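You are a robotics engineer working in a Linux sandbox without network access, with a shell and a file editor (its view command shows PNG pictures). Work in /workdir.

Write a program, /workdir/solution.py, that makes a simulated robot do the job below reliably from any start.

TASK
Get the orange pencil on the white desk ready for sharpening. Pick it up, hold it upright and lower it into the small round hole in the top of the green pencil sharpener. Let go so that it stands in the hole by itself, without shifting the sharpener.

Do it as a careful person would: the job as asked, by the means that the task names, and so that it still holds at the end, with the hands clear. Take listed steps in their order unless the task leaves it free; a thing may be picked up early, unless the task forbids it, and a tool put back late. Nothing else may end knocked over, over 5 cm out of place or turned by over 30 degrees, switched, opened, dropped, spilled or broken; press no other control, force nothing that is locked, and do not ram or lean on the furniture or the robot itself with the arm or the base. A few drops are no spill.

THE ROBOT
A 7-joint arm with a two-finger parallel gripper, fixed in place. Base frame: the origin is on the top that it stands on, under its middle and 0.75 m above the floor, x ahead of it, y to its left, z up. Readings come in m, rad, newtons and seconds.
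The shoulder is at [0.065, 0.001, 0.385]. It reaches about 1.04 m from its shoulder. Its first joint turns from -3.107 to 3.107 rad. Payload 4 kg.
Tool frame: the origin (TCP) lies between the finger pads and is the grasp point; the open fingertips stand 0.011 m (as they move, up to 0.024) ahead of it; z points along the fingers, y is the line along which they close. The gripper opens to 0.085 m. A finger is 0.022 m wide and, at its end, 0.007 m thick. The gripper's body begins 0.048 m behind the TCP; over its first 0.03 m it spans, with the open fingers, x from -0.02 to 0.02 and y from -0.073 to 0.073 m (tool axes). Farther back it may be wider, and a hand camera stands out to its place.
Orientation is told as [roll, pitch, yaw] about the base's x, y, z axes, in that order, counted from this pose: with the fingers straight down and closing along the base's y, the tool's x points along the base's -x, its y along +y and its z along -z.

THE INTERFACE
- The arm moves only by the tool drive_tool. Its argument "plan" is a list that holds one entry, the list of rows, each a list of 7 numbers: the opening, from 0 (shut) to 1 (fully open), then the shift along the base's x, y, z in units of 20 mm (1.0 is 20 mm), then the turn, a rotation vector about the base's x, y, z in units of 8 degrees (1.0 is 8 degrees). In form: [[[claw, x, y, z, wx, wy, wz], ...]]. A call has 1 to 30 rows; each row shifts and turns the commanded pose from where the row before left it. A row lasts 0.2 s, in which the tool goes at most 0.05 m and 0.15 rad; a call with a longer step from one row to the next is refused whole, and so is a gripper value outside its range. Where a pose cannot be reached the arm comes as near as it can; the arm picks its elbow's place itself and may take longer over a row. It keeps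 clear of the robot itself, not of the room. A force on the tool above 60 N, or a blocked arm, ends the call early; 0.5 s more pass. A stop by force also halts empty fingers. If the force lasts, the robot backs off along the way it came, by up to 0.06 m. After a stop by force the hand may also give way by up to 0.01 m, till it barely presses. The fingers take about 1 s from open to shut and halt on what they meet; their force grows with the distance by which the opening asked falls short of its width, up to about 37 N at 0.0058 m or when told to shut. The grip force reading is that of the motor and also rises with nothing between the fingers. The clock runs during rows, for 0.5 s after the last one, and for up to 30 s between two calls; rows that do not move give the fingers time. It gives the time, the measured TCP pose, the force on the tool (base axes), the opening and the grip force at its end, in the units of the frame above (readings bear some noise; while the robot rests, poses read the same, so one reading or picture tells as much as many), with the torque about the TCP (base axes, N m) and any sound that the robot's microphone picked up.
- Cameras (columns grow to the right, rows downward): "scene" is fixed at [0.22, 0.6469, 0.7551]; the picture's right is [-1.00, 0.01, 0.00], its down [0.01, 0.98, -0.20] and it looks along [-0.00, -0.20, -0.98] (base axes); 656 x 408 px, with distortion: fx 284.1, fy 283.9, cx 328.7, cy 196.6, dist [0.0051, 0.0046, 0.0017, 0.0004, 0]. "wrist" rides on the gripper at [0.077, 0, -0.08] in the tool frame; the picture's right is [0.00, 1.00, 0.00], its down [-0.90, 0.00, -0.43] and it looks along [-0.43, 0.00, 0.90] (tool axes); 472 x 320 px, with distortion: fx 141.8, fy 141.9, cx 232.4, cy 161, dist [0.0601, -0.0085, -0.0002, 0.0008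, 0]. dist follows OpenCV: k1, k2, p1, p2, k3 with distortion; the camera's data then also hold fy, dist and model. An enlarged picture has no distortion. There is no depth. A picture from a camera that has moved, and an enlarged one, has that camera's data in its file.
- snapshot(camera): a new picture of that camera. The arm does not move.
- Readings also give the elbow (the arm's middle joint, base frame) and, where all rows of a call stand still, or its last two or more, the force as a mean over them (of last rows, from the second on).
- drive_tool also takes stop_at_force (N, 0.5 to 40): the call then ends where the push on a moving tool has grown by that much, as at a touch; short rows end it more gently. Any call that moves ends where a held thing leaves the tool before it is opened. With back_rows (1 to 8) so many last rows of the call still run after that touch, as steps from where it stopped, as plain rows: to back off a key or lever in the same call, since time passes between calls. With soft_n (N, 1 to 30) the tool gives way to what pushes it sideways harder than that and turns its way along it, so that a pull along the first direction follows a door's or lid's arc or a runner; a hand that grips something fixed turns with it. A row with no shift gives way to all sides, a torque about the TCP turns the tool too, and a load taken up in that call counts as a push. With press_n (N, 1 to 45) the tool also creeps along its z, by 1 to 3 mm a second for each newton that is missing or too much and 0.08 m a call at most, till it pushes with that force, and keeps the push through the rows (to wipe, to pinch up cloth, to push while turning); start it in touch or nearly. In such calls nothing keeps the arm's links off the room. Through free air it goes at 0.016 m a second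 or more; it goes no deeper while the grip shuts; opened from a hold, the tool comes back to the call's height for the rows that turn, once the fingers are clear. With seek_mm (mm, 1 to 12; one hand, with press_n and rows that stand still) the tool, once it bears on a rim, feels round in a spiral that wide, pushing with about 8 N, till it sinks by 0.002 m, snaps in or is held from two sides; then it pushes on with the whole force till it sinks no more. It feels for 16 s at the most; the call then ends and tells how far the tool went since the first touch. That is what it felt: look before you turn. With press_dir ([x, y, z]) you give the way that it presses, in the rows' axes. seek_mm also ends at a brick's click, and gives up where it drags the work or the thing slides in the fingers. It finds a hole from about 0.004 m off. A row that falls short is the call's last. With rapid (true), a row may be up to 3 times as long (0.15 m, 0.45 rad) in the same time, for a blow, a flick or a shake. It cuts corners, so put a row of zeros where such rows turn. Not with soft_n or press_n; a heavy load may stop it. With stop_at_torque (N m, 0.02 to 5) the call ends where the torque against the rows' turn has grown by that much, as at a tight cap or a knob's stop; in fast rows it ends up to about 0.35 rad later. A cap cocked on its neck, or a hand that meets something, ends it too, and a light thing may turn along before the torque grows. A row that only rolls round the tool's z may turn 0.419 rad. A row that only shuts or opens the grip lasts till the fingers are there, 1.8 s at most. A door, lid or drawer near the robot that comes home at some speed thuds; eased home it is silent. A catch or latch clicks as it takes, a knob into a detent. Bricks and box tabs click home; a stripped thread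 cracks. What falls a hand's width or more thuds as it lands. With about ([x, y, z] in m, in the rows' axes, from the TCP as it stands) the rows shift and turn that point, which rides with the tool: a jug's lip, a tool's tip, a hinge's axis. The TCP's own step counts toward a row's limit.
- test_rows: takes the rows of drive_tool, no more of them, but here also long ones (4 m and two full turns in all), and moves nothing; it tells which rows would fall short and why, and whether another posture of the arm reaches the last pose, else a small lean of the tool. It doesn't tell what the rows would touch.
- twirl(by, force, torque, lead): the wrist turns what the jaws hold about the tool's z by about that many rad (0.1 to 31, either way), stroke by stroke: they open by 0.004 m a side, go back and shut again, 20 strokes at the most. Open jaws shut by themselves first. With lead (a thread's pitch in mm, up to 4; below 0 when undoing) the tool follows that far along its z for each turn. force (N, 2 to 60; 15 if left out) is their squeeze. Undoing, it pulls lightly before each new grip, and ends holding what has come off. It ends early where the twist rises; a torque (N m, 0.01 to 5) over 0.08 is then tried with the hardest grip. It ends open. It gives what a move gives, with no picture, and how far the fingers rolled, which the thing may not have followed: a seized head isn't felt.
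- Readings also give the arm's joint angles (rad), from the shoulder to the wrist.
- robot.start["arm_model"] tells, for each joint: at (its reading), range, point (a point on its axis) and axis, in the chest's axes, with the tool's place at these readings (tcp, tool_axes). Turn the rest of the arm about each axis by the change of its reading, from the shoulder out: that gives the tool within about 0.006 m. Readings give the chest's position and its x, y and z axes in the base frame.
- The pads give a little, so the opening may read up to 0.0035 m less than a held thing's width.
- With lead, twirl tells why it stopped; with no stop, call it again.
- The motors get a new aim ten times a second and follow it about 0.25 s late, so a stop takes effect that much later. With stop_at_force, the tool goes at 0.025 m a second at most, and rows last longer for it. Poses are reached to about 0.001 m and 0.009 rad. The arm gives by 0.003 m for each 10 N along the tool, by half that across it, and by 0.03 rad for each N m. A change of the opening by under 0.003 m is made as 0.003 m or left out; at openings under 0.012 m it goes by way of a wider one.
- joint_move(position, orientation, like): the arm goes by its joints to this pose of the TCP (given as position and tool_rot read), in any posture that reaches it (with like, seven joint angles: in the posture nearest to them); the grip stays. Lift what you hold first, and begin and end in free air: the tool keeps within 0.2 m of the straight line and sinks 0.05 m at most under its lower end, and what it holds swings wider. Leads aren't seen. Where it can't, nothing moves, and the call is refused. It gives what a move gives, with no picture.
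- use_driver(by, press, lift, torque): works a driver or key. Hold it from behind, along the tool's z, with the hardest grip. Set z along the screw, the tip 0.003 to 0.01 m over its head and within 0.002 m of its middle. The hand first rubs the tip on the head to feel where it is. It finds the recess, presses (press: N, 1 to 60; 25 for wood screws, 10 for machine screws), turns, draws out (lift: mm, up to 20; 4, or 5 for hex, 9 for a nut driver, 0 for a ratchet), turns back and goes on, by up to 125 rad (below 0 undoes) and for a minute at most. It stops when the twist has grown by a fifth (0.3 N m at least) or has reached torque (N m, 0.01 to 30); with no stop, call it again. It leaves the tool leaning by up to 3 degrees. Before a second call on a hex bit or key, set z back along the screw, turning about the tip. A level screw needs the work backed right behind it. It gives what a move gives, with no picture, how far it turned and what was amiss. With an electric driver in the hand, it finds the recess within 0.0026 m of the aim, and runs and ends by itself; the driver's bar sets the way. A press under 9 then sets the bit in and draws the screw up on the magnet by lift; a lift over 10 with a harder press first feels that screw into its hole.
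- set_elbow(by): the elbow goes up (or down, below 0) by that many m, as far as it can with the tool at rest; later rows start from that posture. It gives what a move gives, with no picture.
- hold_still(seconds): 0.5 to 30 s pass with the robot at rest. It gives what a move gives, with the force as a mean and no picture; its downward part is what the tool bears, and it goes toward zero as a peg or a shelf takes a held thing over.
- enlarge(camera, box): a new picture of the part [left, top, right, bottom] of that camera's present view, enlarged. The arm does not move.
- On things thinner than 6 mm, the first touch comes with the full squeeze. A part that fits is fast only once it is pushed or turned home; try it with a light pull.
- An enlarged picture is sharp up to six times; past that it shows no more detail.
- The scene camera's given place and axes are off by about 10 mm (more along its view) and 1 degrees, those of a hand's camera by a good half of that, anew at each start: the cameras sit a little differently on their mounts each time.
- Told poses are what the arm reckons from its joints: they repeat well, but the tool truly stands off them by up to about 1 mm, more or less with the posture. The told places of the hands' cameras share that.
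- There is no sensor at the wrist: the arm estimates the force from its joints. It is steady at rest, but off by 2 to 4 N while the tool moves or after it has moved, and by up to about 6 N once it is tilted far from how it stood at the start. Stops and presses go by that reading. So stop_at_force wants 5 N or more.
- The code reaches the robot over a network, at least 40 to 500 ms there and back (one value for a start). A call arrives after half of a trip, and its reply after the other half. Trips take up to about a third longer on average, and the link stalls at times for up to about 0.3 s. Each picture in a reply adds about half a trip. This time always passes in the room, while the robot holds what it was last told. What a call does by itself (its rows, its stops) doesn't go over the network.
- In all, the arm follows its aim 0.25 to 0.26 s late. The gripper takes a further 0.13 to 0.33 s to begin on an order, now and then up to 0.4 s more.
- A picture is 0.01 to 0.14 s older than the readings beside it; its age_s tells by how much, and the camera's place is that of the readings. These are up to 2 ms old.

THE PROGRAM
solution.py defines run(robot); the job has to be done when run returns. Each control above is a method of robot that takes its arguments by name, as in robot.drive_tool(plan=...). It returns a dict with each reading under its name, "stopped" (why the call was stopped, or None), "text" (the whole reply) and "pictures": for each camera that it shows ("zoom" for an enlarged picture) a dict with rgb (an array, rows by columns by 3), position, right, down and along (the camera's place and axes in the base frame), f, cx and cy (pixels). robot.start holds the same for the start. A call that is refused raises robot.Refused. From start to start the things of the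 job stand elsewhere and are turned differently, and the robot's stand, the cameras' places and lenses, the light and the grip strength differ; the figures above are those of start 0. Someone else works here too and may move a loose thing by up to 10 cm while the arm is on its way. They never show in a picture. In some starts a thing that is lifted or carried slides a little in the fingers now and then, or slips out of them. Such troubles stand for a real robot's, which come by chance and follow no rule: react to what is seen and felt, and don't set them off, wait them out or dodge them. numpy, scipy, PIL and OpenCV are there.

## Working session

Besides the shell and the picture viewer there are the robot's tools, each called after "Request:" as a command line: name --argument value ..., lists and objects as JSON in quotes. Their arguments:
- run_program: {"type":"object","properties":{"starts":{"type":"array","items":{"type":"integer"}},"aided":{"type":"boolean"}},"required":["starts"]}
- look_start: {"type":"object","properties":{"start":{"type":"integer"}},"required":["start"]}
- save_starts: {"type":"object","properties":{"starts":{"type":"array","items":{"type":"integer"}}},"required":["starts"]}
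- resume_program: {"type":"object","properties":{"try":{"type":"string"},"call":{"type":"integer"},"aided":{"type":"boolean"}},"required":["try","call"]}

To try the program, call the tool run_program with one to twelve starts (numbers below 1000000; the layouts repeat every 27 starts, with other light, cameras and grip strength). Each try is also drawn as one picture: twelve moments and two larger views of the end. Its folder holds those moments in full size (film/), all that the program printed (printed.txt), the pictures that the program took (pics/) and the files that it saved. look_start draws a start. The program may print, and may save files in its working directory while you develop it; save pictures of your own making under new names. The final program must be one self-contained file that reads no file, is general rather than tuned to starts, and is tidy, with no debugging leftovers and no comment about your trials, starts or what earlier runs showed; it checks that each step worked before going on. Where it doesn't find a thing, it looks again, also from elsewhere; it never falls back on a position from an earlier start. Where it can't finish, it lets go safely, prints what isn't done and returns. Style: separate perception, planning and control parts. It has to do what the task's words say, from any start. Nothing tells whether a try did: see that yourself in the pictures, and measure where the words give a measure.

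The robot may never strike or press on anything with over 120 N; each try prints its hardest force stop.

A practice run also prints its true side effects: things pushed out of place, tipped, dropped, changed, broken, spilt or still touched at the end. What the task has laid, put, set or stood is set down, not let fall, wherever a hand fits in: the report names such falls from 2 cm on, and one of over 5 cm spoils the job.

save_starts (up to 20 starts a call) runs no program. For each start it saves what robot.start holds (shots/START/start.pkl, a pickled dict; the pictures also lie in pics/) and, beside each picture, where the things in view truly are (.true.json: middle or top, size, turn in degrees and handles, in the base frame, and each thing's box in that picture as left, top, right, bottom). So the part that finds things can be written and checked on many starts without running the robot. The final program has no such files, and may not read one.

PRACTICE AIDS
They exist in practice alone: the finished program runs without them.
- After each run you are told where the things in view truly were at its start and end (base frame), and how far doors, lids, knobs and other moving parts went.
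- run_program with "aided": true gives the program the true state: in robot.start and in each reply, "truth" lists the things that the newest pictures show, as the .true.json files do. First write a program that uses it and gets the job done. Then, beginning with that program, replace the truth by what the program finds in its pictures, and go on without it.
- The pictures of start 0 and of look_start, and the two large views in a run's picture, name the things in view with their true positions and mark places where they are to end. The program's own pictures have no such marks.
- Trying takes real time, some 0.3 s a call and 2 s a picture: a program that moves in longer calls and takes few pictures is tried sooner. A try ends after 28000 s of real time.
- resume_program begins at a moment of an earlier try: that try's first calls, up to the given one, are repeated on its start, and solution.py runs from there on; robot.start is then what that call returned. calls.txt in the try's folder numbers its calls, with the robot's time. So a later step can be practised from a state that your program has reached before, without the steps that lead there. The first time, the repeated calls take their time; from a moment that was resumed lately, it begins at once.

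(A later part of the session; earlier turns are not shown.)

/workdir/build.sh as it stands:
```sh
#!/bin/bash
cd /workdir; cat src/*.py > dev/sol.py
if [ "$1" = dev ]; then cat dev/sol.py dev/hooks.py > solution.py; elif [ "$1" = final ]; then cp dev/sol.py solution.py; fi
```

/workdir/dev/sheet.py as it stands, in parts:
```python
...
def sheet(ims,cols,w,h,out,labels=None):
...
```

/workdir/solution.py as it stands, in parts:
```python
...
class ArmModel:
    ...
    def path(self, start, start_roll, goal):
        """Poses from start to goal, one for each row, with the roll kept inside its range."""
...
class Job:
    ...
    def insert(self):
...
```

```bash
cd /workdir; ./build.sh final; cp solution.py dev/final_v2.py; wc -l solution.py; awk 'length>120{print FILENAME": "FNR}' solution.py; python -m pyflakes solution.py 2>&1 | head; python - <<'E'
import ast,re,collections
s=open('solution.py').read(); t=ast.parse(s)
names=set()
for n in ast.walk(t):
    if isinstance(n,(ast.FunctionDef,ast.ClassDef)): names.add(n.name)
    if isinstance(n,ast.Name) and isinstance(n.ctx,ast.Store): names.add(n.id)
    if isinstance(n,ast.Attribute) and isinstance(n.ctx,ast.Store): names.add(n.attr)
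    if isinstance(n,(ast.Import,ast.ImportFrom)):
        for a in n.names: names.add(a.asname or a.name)
print([n for n in names if len(re.findall(r'\b'+n+r'\b',s))<2])
print(re.findall(r'.*(?:open\(|pickle|truth|debug|trial|TODO).*',s))
print(re.findall(r'.*print\(.*',s))
E
cat src/20_view.py src/30_ring.py src/50_stereo.py
```

```text
1465 solution.py
python3.13: No module named pyflakes
[]
[]
['                    print("The pencil stands in the sharpener.")', '                print(f"A step failed: {fault}.")', '        print("Not done: the pencil is not standing in the sharpener.")']
# ------------------------------------------------------------------------------------------------
# Perception: cameras and colours
# ------------------------------------------------------------------------------------------------

class View:
    """A picture and its camera. `mount` corrects the camera's told place (first three numbers)
    and axes (last three, a rotation vector), both in the camera's own frame; `gains` take the
    colour cast out."""

    def __init__(self, picture, mount=np.zeros(6), gains=np.ones(3)):
        self.picture, self.mount, self.gains = picture, mount, gains
        self.size = np.array(picture["rgb"].shape[1::-1])
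        told = np.column_stack([picture["right"], picture["down"], picture["along"]])
        self.pose = Pose(np.asarray(picture["position"]) + told @ mount[:3], told @ turn(mount[3:]))
        self.focal = np.array([picture["f"], picture.get("fy", picture["f"])])
        self.centre = np.array([picture["cx"], picture["cy"]])
        self.dist = np.asarray(picture.get("dist", np.zeros(5)), float)

    @cached_property
    def rgb(self):
        return (self.picture["rgb"] * self.gains).astype(np.float32)

    def _distort(self, xy):
        k1, k2, p1, p2, k3 = self.dist
        x, y = xy[..., 0], xy[..., 1]
        r2 = np.minimum(x * x + y * y, 5.0)
        gain = 1 + r2 * (k1 + r2 * (k2 + r2 * k3))
        return np.stack([x * gain + 2 * p1 * x * y + p2 * (r2 + 2 * x * x),
                         y * gain + 2 * p2 * x * y + p1 * (r2 + 2 * y * y)], axis=-1)

    def undistorted(self):
        pixels = np.stack(np.meshgrid(*map(np.arange, self.size)), axis=-1)
        source = self._distort((pixels - self.centre) / self.focal) * self.focal + self.centre
        rgb = cv2.remap(self.picture["rgb"], source.astype(np.float32), None, cv2.INTER_LINEAR,
                        borderMode=cv2.BORDER_REPLICATE)
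        return View({**self.picture, "rgb": rgb, "dist": np.zeros(5)}, self.mount, self.gains)

    def project(self, points):
        q = self.pose.to_tool(points)
        xy = np.clip(q[..., :2] / np.maximum(q[..., 2:], 1e-6), -20, 20)
        return self._distort(xy) * self.focal + self.centre

    def rays(self, pixels):
        seen = (np.asarray(pixels, float) - self.centre) / self.focal
        xy = seen
        for _ in range(8 if self.dist.any() else 0):
            xy = xy + seen - self._distort(xy)
        return unit(np.concatenate([xy, np.ones_like(xy[..., :1])], axis=-1) @ self.pose.R.T)

    def on_plane(self, pixels, height):
        rays = self.rays(pixels)
        return self.pose.p + rays * (height - self.pose.p[2]) / np.minimum(rays[..., 2:], -1e-3)

    def shows(self, points, border=0):
        pixels = self.project(points)
        return np.all((pixels >= border) & (pixels <= self.size - 1 - border), axis=-1)

    def pixel_size(self, point):
        """How many metres one pixel spans at that point."""
        return self.pose.to_tool(point)[2] / self.focal[0]

    def colours(self, points):
        """The colours at a two-dimensional array of base-frame points."""
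        return cv2.remap(self.rgb, self.project(points).astype(np.float32), None,
                         cv2.INTER_LINEAR, borderMode=cv2.BORDER_REPLICATE)


def white_gains(picture):
    """Channel gains that make the pale parts of a picture neutral."""
    pixels = picture["rgb"].reshape(-1, 3).astype(float)
    pixels = pixels[pixels.max(axis=1) < 250]
    darkest = pixels.min(axis=1)
    white = np.median(pixels[darkest >= np.percentile(darkest, 80)], axis=0)
    return white.mean() / white


def greenness(rgb):
    return (rgb[..., 1] - rgb[..., 0]) / (rgb[..., 1] + rgb[..., 0] + 12)


def orangeness(rgb):
    return (rgb[..., 0] - rgb[..., 2]) / (rgb[..., 0] + rgb[..., 2] + 40)


def level_grid(centre, half, step):
    """A horizontal square of points round `centre`; rows follow y and columns x."""
    line = np.arange(-half, half + step / 2, step)
    x, y = np.meshgrid(line, line)
    return centre + np.stack([x, y, np.zeros_like(x)], axis=-1)


def crossing(profile, threshold):
    """The fractional index where a profile first sinks below the threshold, or NaN."""
    below = np.flatnonzero(profile < threshold)
    if len(below) == 0 or below[0] == 0:
        return np.nan
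    k = below[0]
    return k - (threshold - profile[k]) / (profile[k - 1] - profile[k])


# ------------------------------------------------------------------------------------------------
# Perception: the sharpener
# ------------------------------------------------------------------------------------------------

def spot_rings(view):
    """Rough places of grey rings on green tops at the sharpener's height, likeliest first."""
    rgb = cv2.GaussianBlur(view.rgb, (0, 0), 1.0)
    green = (greenness(rgb) > 0.05) & (rgb[..., 2] < 1.2 * rgb[..., 1]) & (rgb[..., 1] > 35)
    count, _, stats, middles = cv2.connectedComponentsWithStats(green.astype(np.uint8))
    found = []
    for k in range(1, count):
        place = view.on_plane(middles[k], SHARPENER_HEIGHT)
        area = stats[k, cv2.CC_STAT_AREA] * view.pixel_size(place) ** 2
        steep = view.rays(middles[k])[2] < -0.55
        if steep and area > 0.15 * SHARPENER_TOP ** 2 and np.linalg.norm(place) < 0.9:
            found.append(match_ring(view, place, 0.09))
    return [place for score, place in sorted(found, key=lambda item: -item[0]) if score > 0.25]


def match_ring(view, near, reach):
    """The most ring-like place within reach of `near`, after its score (1 is perfect)."""
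    step, half = 0.001, 24
    grid = level_grid(level(near) + (SHARPENER_HEIGHT + RING_HEIGHT / 2) * UP, reach + half * step, step)
    green = greenness(view.colours(grid)) * view.shows(grid)
    radius = np.hypot(*np.mgrid[-half:half + 1, -half:half + 1]) * step

    def mean_between(image, inner, outer):
        band = ((radius >= inner) & (radius <= outer)).astype(np.float32)
        return cv2.filter2D(image, -1, band / band.sum())[half:-half, half:-half]

    typical = np.median(green[green > 0.05]) if np.any(green > 0.05) else 1.0
    green = np.clip(green / typical, 0, 1).astype(np.float32)
    around = mean_between(green, 0.016, 0.024)
    score = around - mean_between(green, 0.008, 0.0105) - 2 * np.maximum(0.85 - around, 0)
    row, col = np.unravel_index(np.argmax(score), score.shape)
    return score[row, col], level(grid[row + half, col + half]) + SHARPENER_HEIGHT * UP


def measure_ring(view, near, reach=0.03):
    """The pixel of the hole's mouth, from the outline of its ring; None if no ring is there."""
    score, mouth = match_ring(view, near, reach)
    if score < 0.25:
        return None
    bearings = np.linspace(0, 2 * np.pi, 72, endpoint=False)
    outward = np.column_stack([np.cos(bearings), np.sin(bearings), np.zeros(72)])
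    for span in (0.004, 0.0025):
        top_shift = view.on_plane(view.project(mouth + RING_HEIGHT * UP), SHARPENER_HEIGHT) - mouth
        by_top = outward @ top_shift + RING_RADII[1] > RING_RADII[0]
        outline = mouth + np.where(by_top[:, None], top_shift + RING_RADII[1] * outward,
                                   RING_RADII[0] * outward)
        offsets = np.linspace(span, -span, 51)
        green = greenness(view.colours(outline[:, None] + offsets[:, None] * outward[:, None]))
        green = ndimage.gaussian_filter(green, (0.6, 1.2), mode=("wrap", "nearest"))
        threshold = 0.6 * np.median(green[:, :8]) + 0.4 * np.median(green.min(axis=1))
        edges = np.interp([crossing(line, threshold) for line in green], np.arange(51), offsets)
        seen = np.isfinite(edges) & view.shows(outline, 3)
        if seen.sum() < 36:
            return None
        design = np.column_stack([outward[seen, :2], np.ones(seen.sum())])
        fit = least_squares(lambda x: design @ x - 1000 * edges[seen], np.zeros(3),
                            loss="cauchy", f_scale=0.3)
        mouth = mouth + level(fit.x) / 1000
    round_enough = abs(fit.x[2]) <= 2.0 and np.sum(np.abs(fit.fun) < 0.7) >= 32
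    grey_inside = np.median(orangeness(view.colours(level_grid(mouth, 0.006, 0.001)))) < 0.12
    if not (round_enough and grey_inside):
        return None
    return view.project(mouth)


def calibrate_hand_camera(sightings, mouth):
    """The hand camera's mount and the hole's mouth that best explain (picture, pixel) sightings
    of the mouth from several poses, and the largest miss that remains, in m."""
    def misses(x):
        views = [View(picture, x[:6]) for picture, _ in sightings]
        return np.array([np.cross(view.rays(pixel), x[6:] - view.pose.p)
                         for view, (_, pixel) in zip(views, sightings)])

    def residuals(x):
        return np.r_[misses(x).ravel() / 0.0004, x[:3] / 0.005, x[3:6] / 0.009,
                     (x[8] - SHARPENER_HEIGHT) / 0.0006]

    x = least_squares(residuals, np.r_[np.zeros(6), mouth], x_scale=0.005).x
    return x[:6], x[6:], np.linalg.norm(misses(x), axis=1).max()


def calibrate_scene_camera(marks):
    """The scene camera's mount from (picture, pixel, true point, doubt in m) marks."""
    def residuals(x):
        parts = [x[:3] / [0.008, 0.008, 0.016], x[3:] / 0.015]
        for picture, pixel, point, doubt in marks:
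            view = View(picture, x)
            parts.append(np.cross(view.rays(pixel), point - view.pose.p) / doubt)
        return np.concatenate(parts)

    return least_squares(residuals, np.zeros(6), x_scale=0.01).x


# ------------------------------------------------------------------------------------------------
# Perception: the things around
# ------------------------------------------------------------------------------------------------

def stereo_points(views, closest):
    """Base-frame points on edges and print, no nearer to the camera than `closest`, by a plane
    sweep through views that are shifted against the first one."""
    reference, *others = views = [view.undistorted() for view in views]
    window = (5, 5)

    def detail(view):
        root = np.sqrt(view.rgb + 10)
        return cv2.GaussianBlur(root, (0, 0), 0.7) - cv2.GaussianBlur(root, (0, 0), 2.5)

    def local_product(a, b):
        return cv2.blur(cv2.transform(a * b, np.ones((1, 3))), window)

    def per_depth(pixels):
        rays = reference.rays(pixels)
        return rays / (rays @ reference.pose.R[:, 2])[:, None]

    own, *images = map(detail, views)
    power = local_product(own, own)
    floor = 2 * np.percentile(power, 15) + 0.003
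    slope = np.linalg.norm(np.hypot(*np.gradient(own, axis=(0, 1))), axis=-1)
    rows, cols = np.nonzero((slope > 0.8 * ndimage.maximum_filter(slope, 5)) & (power > floor))
    corners = np.float32([[0, 0], [1, 0], [0, 1], [1, 1]] * reference.size)
    baseline = max(np.linalg.norm(view.pose.p - reference.pose.p) for view in others)
    step = 0.55 / (reference.focal[0] * baseline)
    nearness = np.arange(step, 1 / closest, step)
    scores = np.zeros((len(nearness), len(rows)))
    for score, near in zip(scores, nearness):
        for view, image in zip(others, images):
            there = view.project(reference.pose.p + per_depth(corners) / near).astype(np.float32)
            other = cv2.warpPerspective(image, cv2.getPerspectiveTransform(there, corners), reference.size)
            score += (2 * local_product(own, other) / (power + local_product(other, other) + floor))[rows, cols]
    scores /= len(others)
    best = np.clip(scores.argmax(axis=0), 1, len(nearness) - 2)
    before, peak, after = (scores[best + k, np.arange(len(rows))] for k in (-1, 0, 1))
    rival = np.where(np.abs(np.arange(len(nearness))[:, None] - best) > 4, scores, -1).max(axis=0)
    near = nearness[best] + step * np.clip((after - before) / (4 * peak - 2 * (before + after) + 1e-6), -0.5, 0.5)
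    sure = (peak > 0.8) & (peak - rival > 0.15) & (near > 1.0)
    return reference.pose.p + per_depth(np.column_stack([cols, rows])[sure]) / near[sure, None]


def raised_points(points, lowest, pencil):
    """Those stereo points that belong to things standing on the desk, other than the pencil."""
    points = points[(points[:, 2] > lowest) & (points[:, 2] < 0.5)]
    offsets = points - pencil.at(np.clip((points - pencil.tip) @ pencil.back, 0, PENCIL_LENGTH))
    points = points[np.linalg.norm(offsets * [1, 1, 0.4], axis=1) > 0.008]
    return points[KDTree(points).query_ball_point(points, 0.010, return_length=True) >= 3]
```

Request:
run_program --starts '[136,137,138,139,140,141,142,143,144,145,146,147]'

```text
start 136: the program ran to its end; ended at 217 s after 244 calls; force stops 0; side effects: none; picture: runs/026_start136/film.png
truly, at the start (base frame, m): pencil middle [0.402, 0.496, 0.004], turned -140.0 degrees; sharpener hole top [0.3, 0.371, 0.085], turned 45.0 degrees; sharpener crank middle [0.259, 0.33, 0.122], turned to 0.0 degrees (shut 0.0, open 360.0); paper floor lamp middle [0.552, -0.155, 0.105], turned -45.0 degrees; pencil sharpener middle [0.3, 0.371, 0.063], turned -135.0 degrees; banded card bundle middle [0.631, 0.465, 0.025], turned -143.0 degrees; shavings drawer middle [0.275, 0.397, 0.028], slid to 0.0 (shut 0.0, open 0.052); banded card bundle middle [0.607, 0.497, 0.025], turned -143.0 degrees; card tray middle [0.608, 0.495, 0.025], turned -143.0 degrees; banded card bundle middle [0.583, 0.529, 0.025], turned -143.0 degrees
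truly, at the end (base frame, m): pencil middle [0.3, 0.36, 0.17], turned 89.0 degrees; sharpener hole top [0.3, 0.371, 0.085], turned 45.0 degrees; sharpener crank middle [0.259, 0.33, 0.122], turned to 0.0 degrees (shut 0.0, open 360.0); pencil sharpener middle [0.3, 0.371, 0.063], turned -135.0 degrees; shavings drawer middle [0.275, 0.397, 0.028], slid to 0.0 (shut 0.0, open 0.052); eraser middle [0.389, 0.601, 0.006], turned -115.0 degrees
truly, parts that move: sharpener crank turns from 0 (shut) to 360 (open) degrees: 0 at the start, 0 to 0 on the way, 0 at the end; shavings drawer slides from 0 (shut) to 52 (open) mm: 0 at the start, 0 to 0 on the way, 0 at the end
A step failed: the pencil does not show under the hand.
A step failed: stopped in row 10: the held thing left the tool; the commanded pose is now the measured one.
A step failed: the held thing left the tool; the commanded pose is now the measured one.
The pencil stands in the sharpener.

start 137: the program ran to its end; ended at 106 s after 103 calls; force stops 0; side effects: none; picture: runs/026_start137/film.png
truly, at the start (base frame, m): pencil middle [0.412, 0.435, 0.004], turned -44.0 degrees; sharpener hole top [0.265, 0.407, 0.085], turned 45.0 degrees; sharpener crank middle [0.223, 0.365, 0.122], turned to 0.0 degrees (shut 0.0, open 360.0); pencil sharpener middle [0.265, 0.407, 0.063], turned -135.0 degrees; shavings drawer middle [0.239, 0.432, 0.028], slid to 0.0 (shut 0.0, open 0.052); banded card bundle middle [0.596, 0.5, 0.025], turned -143.0 degrees; banded card bundle middle [0.572, 0.532, 0.025], turned -143.0 degrees; card tray middle [0.573, 0.53, 0.025], turned -143.0 degrees; banded card bundle middle [0.547, 0.564, 0.025], turned -143.0 degrees; banded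 card bundle middle [0.523, 0.596, 0.025], turned -143.0 degrees; eraser middle [0.354, 0.636, 0.006], turned -115.0 degrees
truly, at the end (base frame, m): pencil middle [0.259, 0.406, 0.171], turned 21.0 degrees; sharpener hole top [0.265, 0.407, 0.085], turned 45.0 degrees; sharpener crank middle [0.223, 0.365, 0.122], turned to -0.0 degrees (shut 0.0, open 360.0); pencil sharpener middle [0.265, 0.407, 0.063], turned -135.0 degrees; shavings drawer middle [0.239, 0.432, 0.028], slid to 0.0 (shut 0.0, open 0.052); eraser middle [0.354, 0.636, 0.006], turned -115.0 degrees
truly, parts that move: sharpener crank turns from 0 (shut) to 360 (open) degrees: 0 at the start, 0 to 0 on the way, -0 at the end; shavings drawer slides from 0 (shut) to 52 (open) mm: 0 at the start, 0 to 0 on the way, 0 at the end
The pencil stands in the sharpener.

start 138: the program ran to its end; ended at 124 s after 126 calls; force stops 0; side effects: none; picture: runs/026_start138/film.png
truly, at the start (base frame, m): pencil middle [0.441, 0.609, 0.004], turned -130.0 degrees; sharpener hole top [0.265, 0.407, 0.085], turned 45.0 degrees; sharpener crank middle [0.223, 0.365, 0.122], turned to 0.0 degrees (shut 0.0, open 360.0); pencil sharpener middle [0.265, 0.407, 0.063], turned -135.0 degrees; shavings drawer middle [0.239, 0.432, 0.028], slid to 0.0 (shut 0.0, open 0.052)
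truly, at the end (base frame, m): pencil middle [0.256, 0.408, 0.17], turned -14.0 degrees; sharpener hole top [0.265, 0.407, 0.085], turned 45.0 degrees; sharpener crank middle [0.223, 0.365, 0.122], turned to 0.0 degrees (shut 0.0, open 360.0); pencil sharpener middle [0.265, 0.407, 0.063], turned -135.0 degrees; shavings drawer middle [0.239, 0.432, 0.028], slid to 0.0 (shut 0.0, open 0.052)
truly, parts that move: sharpener crank turns from 0 (shut) to 360 (open) degrees: 0 at the start, 0 to 0 on the way, 0 at the end; shavings drawer slides from 0 (shut) to 52 (open) mm: 0 at the start, 0 to 0 on the way, 0 at the end
The pencil stands in the sharpener.

start 139: the program ran to its end; ended at 100 s after 102 calls; force stops 0; side effects: none; picture: runs/026_start139/film.png
truly, at the start (base frame, m): pencil middle [0.399, 0.63, 0.004], turned 138.0 degrees; sharpener hole top [0.265, 0.336, 0.085], turned 45.0 degrees; sharpener crank middle [0.223, 0.294, 0.122], turned to 0.0 degrees (shut 0.0, open 360.0); pencil sharpener middle [0.265, 0.336, 0.063], turned -135.0 degrees; shavings drawer middle [0.239, 0.362, 0.028], slid to 0.0 (shut 0.0, open 0.052); eraser middle [0.353, 0.566, 0.006], turned -115.0 degrees
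truly, at the end (base frame, m): pencil middle [0.262, 0.335, 0.171], turned 39.0 degrees; sharpener hole top [0.265, 0.336, 0.085], turned 45.0 degrees; sharpener crank middle [0.223, 0.294, 0.122], turned to 0.0 degrees (shut 0.0, open 360.0); pencil sharpener middle [0.265, 0.336, 0.063], turned -135.0 degrees; shavings drawer middle [0.239, 0.362, 0.028], slid to 0.0 (shut 0.0, open 0.052); eraser middle [0.353, 0.566, 0.006], turned -115.0 degrees
truly, parts that move: sharpener crank turns from 0 (shut) to 360 (open) degrees: 0 at the start, 0 to 0 on the way, 0 at the end; shavings drawer slides from 0 (shut) to 52 (open) mm: 0 at the start, 0 to 0 on the way, 0 at the end
The pencil stands in the sharpener.

start 140: the program ran to its end; ended at 114 s after 106 calls; force stops 0; side effects: none; picture: runs/026_start140/film.png
truly, at the start (base frame, m): pencil middle [0.381, 0.658, 0.004], turned 115.0 degrees; sharpener hole top [0.265, 0.336, 0.085], turned 45.0 degrees; sharpener crank middle [0.223, 0.294, 0.122], turned to 0.0 degrees (shut 0.0, open 360.0); pencil sharpener middle [0.265, 0.336, 0.063], turned -135.0 degrees; shavings drawer middle [0.239, 0.362, 0.028], slid to 0.0 (shut 0.0, open 0.052); eraser middle [0.353, 0.566, 0.006], turned -115.0 degrees
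truly, at the end (base frame, m): pencil middle [0.268, 0.327, 0.17], turned 112.0 degrees; sharpener hole top [0.265, 0.336, 0.085], turned 45.0 degrees; sharpener crank middle [0.223, 0.294, 0.122], turned to 0.0 degrees (shut 0.0, open 360.0); pencil sharpener middle [0.265, 0.336, 0.063], turned -135.0 degrees; shavings drawer middle [0.239, 0.362, 0.028], slid to 0.0 (shut 0.0, open 0.052); eraser middle [0.353, 0.566, 0.006], turned -115.0 degrees
truly, parts that move: sharpener crank turns from 0 (shut) to 360 (open) degrees: 0 at the start, 0 to 0 on the way, 0 at the end; shavings drawer slides from 0 (shut) to 52 (open) mm: 0 at the start, 0 to 0 on the way, 0 at the end; desk left drawer slides from 0 (shut) to 320 (open) mm: 0 at the start, 0 to 0 on the way, 0 at the end; desk right drawer slides from 0 (shut) to 320 (open) mm: 0 at the start, 0 to 0 on the way, 0 at the end
A step failed: the wrist has no smooth way to the next pose.
The pencil stands in the sharpener.

start 141: the program ran to its end; ended at 234 s after 168 calls; force stops 0; side effects: none; picture: runs/026_start141/film.png
truly, at the start (base frame, m): pencil middle [0.374, 0.687, 0.004], turned -55.0 degrees; sharpener hole top [0.265, 0.336, 0.085], turned 45.0 degrees; sharpener crank middle [0.223, 0.294, 0.122], turned to 0.0 degrees (shut 0.0, open 360.0); pencil sharpener middle [0.265, 0.336, 0.063], turned -135.0 degrees; shavings drawer middle [0.239, 0.362, 0.028], slid to 0.0 (shut 0.0, open 0.052); eraser middle [0.354, 0.566, 0.006], turned -115.0 degrees; banded card bundle middle [0.547, 0.493, 0.025], turned -143.0 degrees; banded card bundle middle [0.572, 0.461, 0.025], turned -143.0 degrees; banded card bundle middle [0.523, 0.525, 0.025], turned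 -143.0 degrees; banded card bundle middle [0.596, 0.429, 0.025], turned -143.0 degrees; card tray middle [0.573, 0.46, 0.025], turned -143.0 degrees
truly, at the end (base frame, m): pencil middle [0.262, 0.327, 0.17], turned 64.0 degrees; sharpener hole top [0.265, 0.336, 0.085], turned 45.0 degrees; sharpener crank middle [0.223, 0.294, 0.122], turned to 0.0 degrees (shut 0.0, open 360.0); pencil sharpener middle [0.265, 0.336, 0.063], turned -135.0 degrees; shavings drawer middle [0.239, 0.362, 0.028], slid to 0.0 (shut 0.0, open 0.052); banded card bundle middle [0.596, 0.429, 0.025], turned -143.0 degrees; banded card bundle middle [0.572, 0.461, 0.025], turned -143.0 degrees; banded card bundle middle [0.547, 0.493, 0.025], turned -143.0 degrees; card tray middle [0.573, 0.46, 0.025], turned -143.0 degrees; banded card bundle middle [0.523, 0.525, 0.025], turned -143.0 degrees; eraser middle [0.354, 0.566, 0.006], turned -115.0 degrees
truly, parts that move: sharpener crank turns from 0 (shut) to 360 (open) degrees: 0 at the start, 0 to 0 on the way, 0 at the end; shavings drawer slides from 0 (shut) to 52 (open) mm: 0 at the start, 0 to 0 on the way, 0 at the end; desk left drawer slides from 0 (shut) to 320 (open) mm: 0 at the start, 0 to 0 on the way, 0 at the end; desk right drawer slides from 0 (shut) to 320 (open) mm: 0 at the start, 0 to 0 on the way, 0 at the end
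The pencil stands in the sharpener.

start 142: the program ran to its end; ended at 156 s after 117 calls; force stops 0; side effects: none; picture: runs/026_start142/film.png
truly, at the start (base frame, m): pencil middle [0.367, 0.421, 0.004], turned -19.0 degrees; sharpener hole top [0.194, 0.336, 0.085], turned 45.0 degrees; sharpener crank middle [0.153, 0.294, 0.122], turned to 0.0 degrees (shut 0.0, open 360.0); pencil sharpener middle [0.194, 0.336, 0.063], turned -135.0 degrees; shavings drawer middle [0.169, 0.362, 0.028], slid to 0.0 (shut 0.0, open 0.052); eraser middle [0.283, 0.566, 0.006], turned -115.0 degrees
truly, at the end (base frame, m): pencil middle [0.194, 0.343, 0.171], turned -84.0 degrees; sharpener hole top [0.194, 0.336, 0.085], turned 45.0 degrees; sharpener crank middle [0.153, 0.294, 0.122], turned to 0.0 degrees (shut 0.0, open 360.0); pencil sharpener middle [0.194, 0.336, 0.063], turned -135.0 degrees; shavings drawer middle [0.169, 0.362, 0.028], slid to 0.0 (shut 0.0, open 0.052); eraser middle [0.283, 0.566, 0.006], turned -115.0 degrees
truly, parts that move: sharpener crank turns from 0 (shut) to 360 (open) degrees: 0 at the start, 0 to 0 on the way, 0 at the end; shavings drawer slides from 0 (shut) to 52 (open) mm: 0 at the start, 0 to 0 on the way, 0 at the end
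The pencil stands in the sharpener.

start 143: the program ran to its end; ended at 169 s after 150 calls; force stops 0; side effects: none; picture: runs/026_start143/film.png
truly, at the start (base frame, m): pencil middle [0.29, 0.711, 0.004], turned 11.0 degrees; sharpener hole top [0.23, 0.371, 0.085], turned 45.0 degrees; sharpener crank middle [0.188, 0.33, 0.122], turned to 0.0 degrees (shut 0.0, open 360.0); banded card bundle middle [0.56, 0.465, 0.025], turned -143.0 degrees; pencil sharpener middle [0.23, 0.371, 0.063], turned -135.0 degrees; paper floor lamp middle [0.481, -0.155, 0.105], turned -45.0 degrees; banded card bundle middle [0.536, 0.497, 0.025], turned -143.0 degrees; card tray middle [0.537, 0.495, 0.025], turned -143.0 degrees; banded card bundle middle [0.512, 0.529, 0.025], turned -143.0 degrees; banded card bundle middle [0.488, 0.561, 0.025], turned -143.0 degrees; shavings drawer middle [0.204, 0.397, 0.028], slid to 0.0 (shut 0.0, open 0.052)
truly, at the end (base frame, m): pencil middle [0.229, 0.36, 0.17], turned 86.0 degrees; sharpener hole top [0.23, 0.371, 0.085], turned 45.0 degrees; sharpener crank middle [0.188, 0.33, 0.122], turned to 0.0 degrees (shut 0.0, open 360.0); pencil sharpener middle [0.23, 0.371, 0.063], turned -135.0 degrees; shavings drawer middle [0.204, 0.397, 0.028], slid to 0.0 (shut 0.0, open 0.052); banded card bundle middle [0.56, 0.465, 0.025], turned -143.0 degrees; banded card bundle middle [0.536, 0.497, 0.025], turned -143.0 degrees; banded card bundle middle [0.512, 0.529, 0.025], turned -143.0 degrees; card tray middle [0.537, 0.495, 0.025], turned -143.0 degrees; banded card bundle middle [0.488, 0.561, 0.025], turned -143.0 degrees
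truly, parts that move: sharpener crank turns from 0 (shut) to 360 (open) degrees: 0 at the start, 0 to 0 on the way, 0 at the end; shavings drawer slides from 0 (shut) to 52 (open) mm: 0 at the start, 0 to 0 on the way, 0 at the end
A step failed: the held thing left the tool; the commanded pose is now the measured one.
The pencil stands in the sharpener.

start 144: the program ran to its end; ended at 115 s after 109 calls; force stops 0; side effects: none; picture: runs/026_start144/film.png
truly, at the start (base frame, m): pencil middle [0.324, 0.682, 0.004], turned 140.0 degrees; sharpener hole top [0.23, 0.371, 0.085], turned 45.0 degrees; sharpener crank middle [0.188, 0.33, 0.122], turned to 0.0 degrees (shut 0.0, open 360.0); pencil sharpener middle [0.23, 0.371, 0.063], turned -135.0 degrees; shavings drawer middle [0.204, 0.397, 0.028], slid to 0.0 (shut 0.0, open 0.052); banded card bundle middle [0.56, 0.465, 0.025], turned -143.0 degrees; banded card bundle middle [0.536, 0.497, 0.025], turned -143.0 degrees; card tray middle [0.537, 0.495, 0.025], turned -143.0 degrees; banded card bundle middle [0.512, 0.529, 0.025], turned -143.0 degrees
truly, at the end (base frame, m): pencil middle [0.237, 0.371, 0.171], turned 172.0 degrees; sharpener hole top [0.23, 0.371, 0.085], turned 45.0 degrees; sharpener crank middle [0.188, 0.33, 0.122], turned to 0.0 degrees (shut 0.0, open 360.0); pencil sharpener middle [0.23, 0.371, 0.063], turned -135.0 degrees; shavings drawer middle [0.204, 0.397, 0.028], slid to 0.0 (shut 0.0, open 0.052); banded card bundle middle [0.56, 0.465, 0.025], turned -143.0 degrees; banded card bundle middle [0.536, 0.497, 0.025], turned -143.0 degrees; banded card bundle middle [0.512, 0.529, 0.025], turned -143.0 degrees; card tray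 middle [0.537, 0.495, 0.025], turned -143.0 degrees; banded card bundle middle [0.488, 0.56, 0.025], turned -143.0 degrees
truly, parts that move: sharpener crank turns from 0 (shut) to 360 (open) degrees: 0 at the start, 0 to 0 on the way, 0 at the end; shavings drawer slides from 0 (shut) to 52 (open) mm: 0 at the start, 0 to 0 on the way, 0 at the end
The pencil stands in the sharpener.

start 145: the program ran to its end; ended at 156 s after 124 calls; force stops 0; side effects: none; picture: runs/026_start145/film.png
truly, at the start (base frame, m): pencil middle [0.319, 0.661, 0.004], turned 136.0 degrees; sharpener hole top [0.194, 0.336, 0.085], turned 45.0 degrees; banded card bundle middle [0.525, 0.429, 0.025], turned -143.0 degrees; banded card bundle middle [0.501, 0.461, 0.025], turned -143.0 degrees; sharpener crank middle [0.153, 0.294, 0.122], turned to 0.0 degrees (shut 0.0, open 360.0); card tray middle [0.502, 0.46, 0.025], turned -143.0 degrees; banded card bundle middle [0.477, 0.493, 0.025], turned -143.0 degrees; pencil sharpener middle [0.194, 0.336, 0.063], turned -135.0 degrees; banded card bundle middle [0.453, 0.525, 0.025], turned -143.0 degrees
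truly, at the end (base frame, m): pencil middle [0.2, 0.337, 0.171], turned -166.0 degrees; sharpener hole top [0.194, 0.336, 0.085], turned 45.0 degrees; sharpener crank middle [0.153, 0.294, 0.122], turned to 0.0 degrees (shut 0.0, open 360.0); pencil sharpener middle [0.194, 0.336, 0.063], turned -135.0 degrees; shavings drawer middle [0.169, 0.362, 0.028], slid to 0.0 (shut 0.0, open 0.052); banded card bundle middle [0.525, 0.429, 0.025], turned -143.0 degrees; banded card bundle middle [0.501, 0.461, 0.025], turned -143.0 degrees; banded card bundle middle [0.477, 0.493, 0.025], turned -143.0 degrees; card tray middle [0.502, 0.46, 0.025], turned -143.0 degrees; banded card bundle middle [0.453, 0.525, 0.025], turned -143.0 degrees
truly, parts that move: sharpener crank turns from 0 (shut) to 360 (open) degrees: 0 at the start, 0 to 0 on the way, 0 at the end; shavings drawer slides from 0 (shut) to 52 (open) mm: 0 at the start, 0 to 0 on the way, 0 at the end
The pencil stands in the sharpener.

start 146: the program ran to its end; ended at 113 s after 109 calls; force stops 0; side effects: none; picture: runs/026_start146/film.png
truly, at the start (base frame, m): pencil middle [0.307, 0.676, 0.004], turned 154.0 degrees; sharpener hole top [0.194, 0.336, 0.085], turned 45.0 degrees; sharpener crank middle [0.153, 0.294, 0.122], turned to 0.0 degrees (shut 0.0, open 360.0); pencil sharpener middle [0.194, 0.336, 0.063], turned -135.0 degrees; shavings drawer middle [0.169, 0.362, 0.028], slid to 0.0 (shut 0.0, open 0.052); eraser middle [0.283, 0.566, 0.006], turned -115.0 degrees
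truly, at the end (base frame, m): pencil middle [0.198, 0.337, 0.171], turned -145.0 degrees; sharpener hole top [0.194, 0.336, 0.085], turned 45.0 degrees; sharpener crank middle [0.153, 0.294, 0.122], turned to -0.0 degrees (shut 0.0, open 360.0); pencil sharpener middle [0.194, 0.336, 0.063], turned -135.0 degrees; shavings drawer middle [0.169, 0.362, 0.028], slid to 0.0 (shut 0.0, open 0.052); eraser middle [0.283, 0.566, 0.006], turned -115.0 degrees
truly, parts that move: sharpener crank turns from 0 (shut) to 360 (open) degrees: 0 at the start, 0 to 0 on the way, -0 at the end; shavings drawer slides from 0 (shut) to 52 (open) mm: 0 at the start, 0 to 0 on the way, 0 at the end
The pencil stands in the sharpener.

start 147: the program ran to its end; ended at 141 s after 97 calls; force stops 0; side effects: none; picture: runs/026_start147/film.png
truly, at the start (base frame, m): pencil middle [0.404, 0.591, 0.004], turned -116.0 degrees; sharpener hole top [0.23, 0.371, 0.085], turned 45.0 degrees; sharpener crank middle [0.188, 0.33, 0.122], turned to 0.0 degrees (shut 0.0, open 360.0); pencil sharpener middle [0.23, 0.371, 0.063], turned -135.0 degrees; banded card bundle middle [0.56, 0.465, 0.025], turned -143.0 degrees; banded card bundle middle [0.536, 0.497, 0.025], turned -143.0 degrees; card tray middle [0.537, 0.495, 0.025], turned -143.0 degrees; banded card bundle middle [0.512, 0.529, 0.025], turned -143.0 degrees; shavings drawer middle [0.204, 0.397, 0.028], slid to 0.0 (shut 0.0, open 0.052); banded card bundle middle [0.488, 0.561, 0.025], turned -143.0 degrees
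truly, at the end (base frame, m): pencil middle [0.231, 0.366, 0.171], turned 103.0 degrees; sharpener hole top [0.23, 0.371, 0.085], turned 45.0 degrees; sharpener crank middle [0.188, 0.33, 0.122], turned to 0.0 degrees (shut 0.0, open 360.0); pencil sharpener middle [0.23, 0.371, 0.063], turned -135.0 degrees; shavings drawer middle [0.204, 0.397, 0.028], slid to 0.0 (shut 0.0, open 0.052); eraser middle [0.318, 0.601, 0.006], turned -115.0 degrees
truly, parts that move: sharpener crank turns from 0 (shut) to 360 (open) degrees: 0 at the start, 0 to 0 on the way, 0 at the end; shavings drawer slides from 0 (shut) to 52 (open) mm: 0 at the start, 0 to 0 on the way, 0 at the end; desk left drawer slides from 0 (shut) to 320 (open) mm: 0 at the start, 0 to 0 on the way, 0 at the end
The pencil stands in the sharpener.
```

```bash
cd /workdir; cmp solution.py runs/026_start136/solution.py && echo same; python - <<'E'
import sys; sys.path.insert(0,'dev')
from sheet import sheet
from PIL import Image
import numpy as np
ims=[np.array(Image.open(f'runs/026_start{s}/film.png').convert('RGB'))[600:,640:] for s in range(136,148)]
sheet(ims,3,560,350,'dev/o.png',list(range(136,148)))
E
for s in 140 143 136; do echo == $s; awk '{printf "%s:%s:%s ",$1,$2,substr($4,1,2)}' runs/026_start$s/calls.txt | tail -c 1500; echo; done
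```

```text
same
== 140
1:0.2:sn 2:0.5:en 3:2.4:dr 4:2.6:sn 5:2.8:en 6:5.2:dr 7:5.3:sn 8:5.5:en 9:7.5:dr 10:9.3:dr 11:9.5:sn 12:9.7:en 13:12.3:dr 14:14.4:jo 15:16.8:dr 16:17.1:sn 17:17.3:en 18:19.9:dr 19:20.0:sn 20:20.3:en 21:22.2:dr 22:22.4:sn 23:22.6:en 24:24.8:dr 25:24.9:sn 26:25.1:en 27:27.5:dr 28:29.6:dr 29:31.1:jo 30:31.3:sn 31:31.5:en 32:33.0:dr 33:33.2:sn 34:33.4:en 35:34.9:dr 36:35.1:sn 37:35.3:en 38:36.8:dr 39:37.0:sn 40:37.2:en 41:38.5:dr 42:38.6:sn 43:38.9:en 44:39.1:sn 45:39.3:en 46:39.5:sn 47:39.7:en 48:40.0:sn 49:40.7:en 50:41.0:sn 51:41.9:en 52:48.6:dr 53:50.6:dr 54:52.5:dr 55:52.7:sn 56:52.9:en 57:54.4:dr 58:55.8:dr 59:58.5:dr 60:58.7:sn 61:58.9:en 62:60.6:dr 63:61.9:dr 64:63.5:dr 65:63.8:sn 66:64.0:en 67:65.8:dr 68:65.9:sn 69:66.2:en 70:68.3:dr 71:68.5:sn 72:68.7:en 73:68.9:sn 74:69.2:en 75:72.0:dr 76:74.6:dr 77:77.2:jo 78:79.9:dr 79:82.6:dr 80:84.2:jo 81:86.7:dr 82:89.1:dr 83:89.4:sn 84:89.6:en 85:89.8:sn 86:90.0:en 87:90.3:en 88:92.9:dr 89:93.0:sn 90:93.2:en 91:93.5:en 92:94.8:dr 93:95.0:sn 94:95.3:en 95:95.5:en 96:99.1:dr 97:101.3:dr 98:104.2:dr 99:105.7:dr 100:107.2:dr 101:109.2:dr 102:111.3:dr 103:113.5:dr 104:113.8:sn 105:114.0:en 
== 143
en 25:27.2:dr 26:27.4:sn 27:27.6:en 28:30.0:dr 29:32.1:dr 30:33.7:jo 31:33.9:sn 32:34.1:en 33:35.7:dr 34:35.9:sn 35:36.1:en 36:37.7:dr 37:37.9:sn 38:38.1:en 39:39.7:dr 40:39.8:sn 41:40.1:en 42:41.4:dr 43:41.6:sn 44:41.9:en 45:42.1:sn 46:42.4:en 47:42.6:sn 48:42.9:en 49:43.2:sn 50:44.0:en 51:44.4:sn 52:45.2:en 53:51.8:dr 54:54.5:dr 55:56.8:jo 56:59.5:dr 57:61.1:dr 58:61.3:sn 59:61.5:en 60:63.0:dr 61:64.5:dr 62:67.2:dr 63:67.3:sn 64:67.6:en 65:69.3:dr 66:70.6:dr 67:72.3:dr 68:72.5:sn 69:72.7:en 70:74.5:dr 71:74.7:sn 72:74.9:en 73:76.7:jo 74:79.2:dr 75:80.7:jo 76:82.2:dr 77:83.4:dr 78:85.9:dr 79:88.3:jo 80:90.8:dr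 81:93.2:dr 82:95.3:jo 83:95.4:sn 84:95.7:en 85:97.2:dr 86:97.4:sn 87:97.6:en 88:99.2:dr 89:99.4:sn 90:99.6:en 91:101.2:dr 92:101.3:sn 93:101.6:en 94:102.9:dr 95:103.1:sn 96:103.4:en 97:103.6:sn 98:103.9:en 99:104.2:sn 100:104.4:en 101:104.7:sn 102:105.4:en 103:105.8:sn 104:106.5:en 105:113.6:dr 106:116.3:dr 107:118.5:jo 108:121.0:dr 109:122.2:dr 110:122.4:sn 111:122.7:en 112:124.2:dr 113:125.6:dr 114:128.3:dr 115:128.5:sn 116:128.7:en 117:130.5:dr 118:132.0:dr 119:133.4:dr 120:133.6:sn 121:133.9:en 122:135.6:dr 123:135.8:sn 124:136.1:en 125:138.7:dr 126:141.0:dr 127:143.2:jo 128:145.5:dr 129:145.7:sn 130:145.9:en 131:146.2:sn 132:146.4:en 133:148.0:dr 134:148.2:sn 135:148.4:en 136:148.7:en 137:150.1:dr 138:150.3:sn 139:150.5:en 140:150.8:en 141:154.4:dr 142:156.6:dr 143:159.5:dr 144:160.8:dr 145:162.2:dr 146:164.3:dr 147:167.0:dr 148:168.9:dr 149:169.1:sn 150:169.3:en 
== 136
7:sn 130:112.8:en 131:114.2:dr 132:114.2:sn 133:114.3:en 134:115.7:dr 135:115.8:sn 136:115.8:en 137:117.2:dr 138:117.3:sn 139:117.4:en 140:118.5:dr 141:118.6:sn 142:118.7:en 143:118.8:sn 144:118.8:en 145:118.9:sn 146:119.0:en 147:119.1:sn 148:119.7:en 149:119.9:sn 150:120.5:en 151:127.1:dr 152:128.2:dr 153:128.3:sn 154:128.4:en 155:129.7:dr 156:131.0:dr 157:133.6:dr 158:133.6:sn 159:133.7:en 160:135.3:dr 161:136.7:dr 162:138.2:dr 163:138.3:sn 164:138.3:en 165:139.9:dr 166:140.0:sn 167:140.1:en 168:142.5:dr 169:144.3:jo 170:146.4:dr 171:147.1:jo 172:148.4:dr 173:149.4:dr 174:150.9:jo 175:153.5:dr 176:155.8:dr 177:157.7:jo 178:157.7:sn 179:157.8:en 180:159.2:dr 181:159.2:sn 182:159.3:en 183:160.7:dr 184:160.7:sn 185:160.8:en 186:162.2:dr 187:162.2:sn 188:162.3:en 189:163.5:dr 190:163.6:sn 191:163.6:en 192:163.7:sn 193:163.8:en 194:163.9:sn 195:164.0:en 196:164.1:sn 197:164.6:en 198:164.8:sn 199:165.5:en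 200:171.3:dr 201:173.2:dr 202:174.5:dr 203:174.6:sn 204:174.6:en 205:175.9:dr 206:177.3:dr 207:179.8:dr 208:179.9:sn 209:180.0:en 210:181.6:dr 211:182.9:dr 212:184.5:dr 213:184.5:sn 214:184.6:en 215:186.2:dr 216:186.2:sn 217:186.3:en 218:188.8:dr 219:190.3:jo 220:192.5:dr 221:193.9:jo 222:196.1:dr 223:196.1:sn 224:196.2:en 225:196.3:sn 226:196.4:en 227:198.2:dr 228:198.3:sn 229:198.3:en 230:198.4:en 231:199.6:dr 232:199.7:sn 233:199.8:en 234:199.9:en 235:203.1:dr 236:205.2:dr 237:208.0:dr 238:209.1:dr 239:210.5:dr 240:212.4:dr 241:214.8:dr 242:216.5:dr 243:216.6:sn 244:216.6:en 
```

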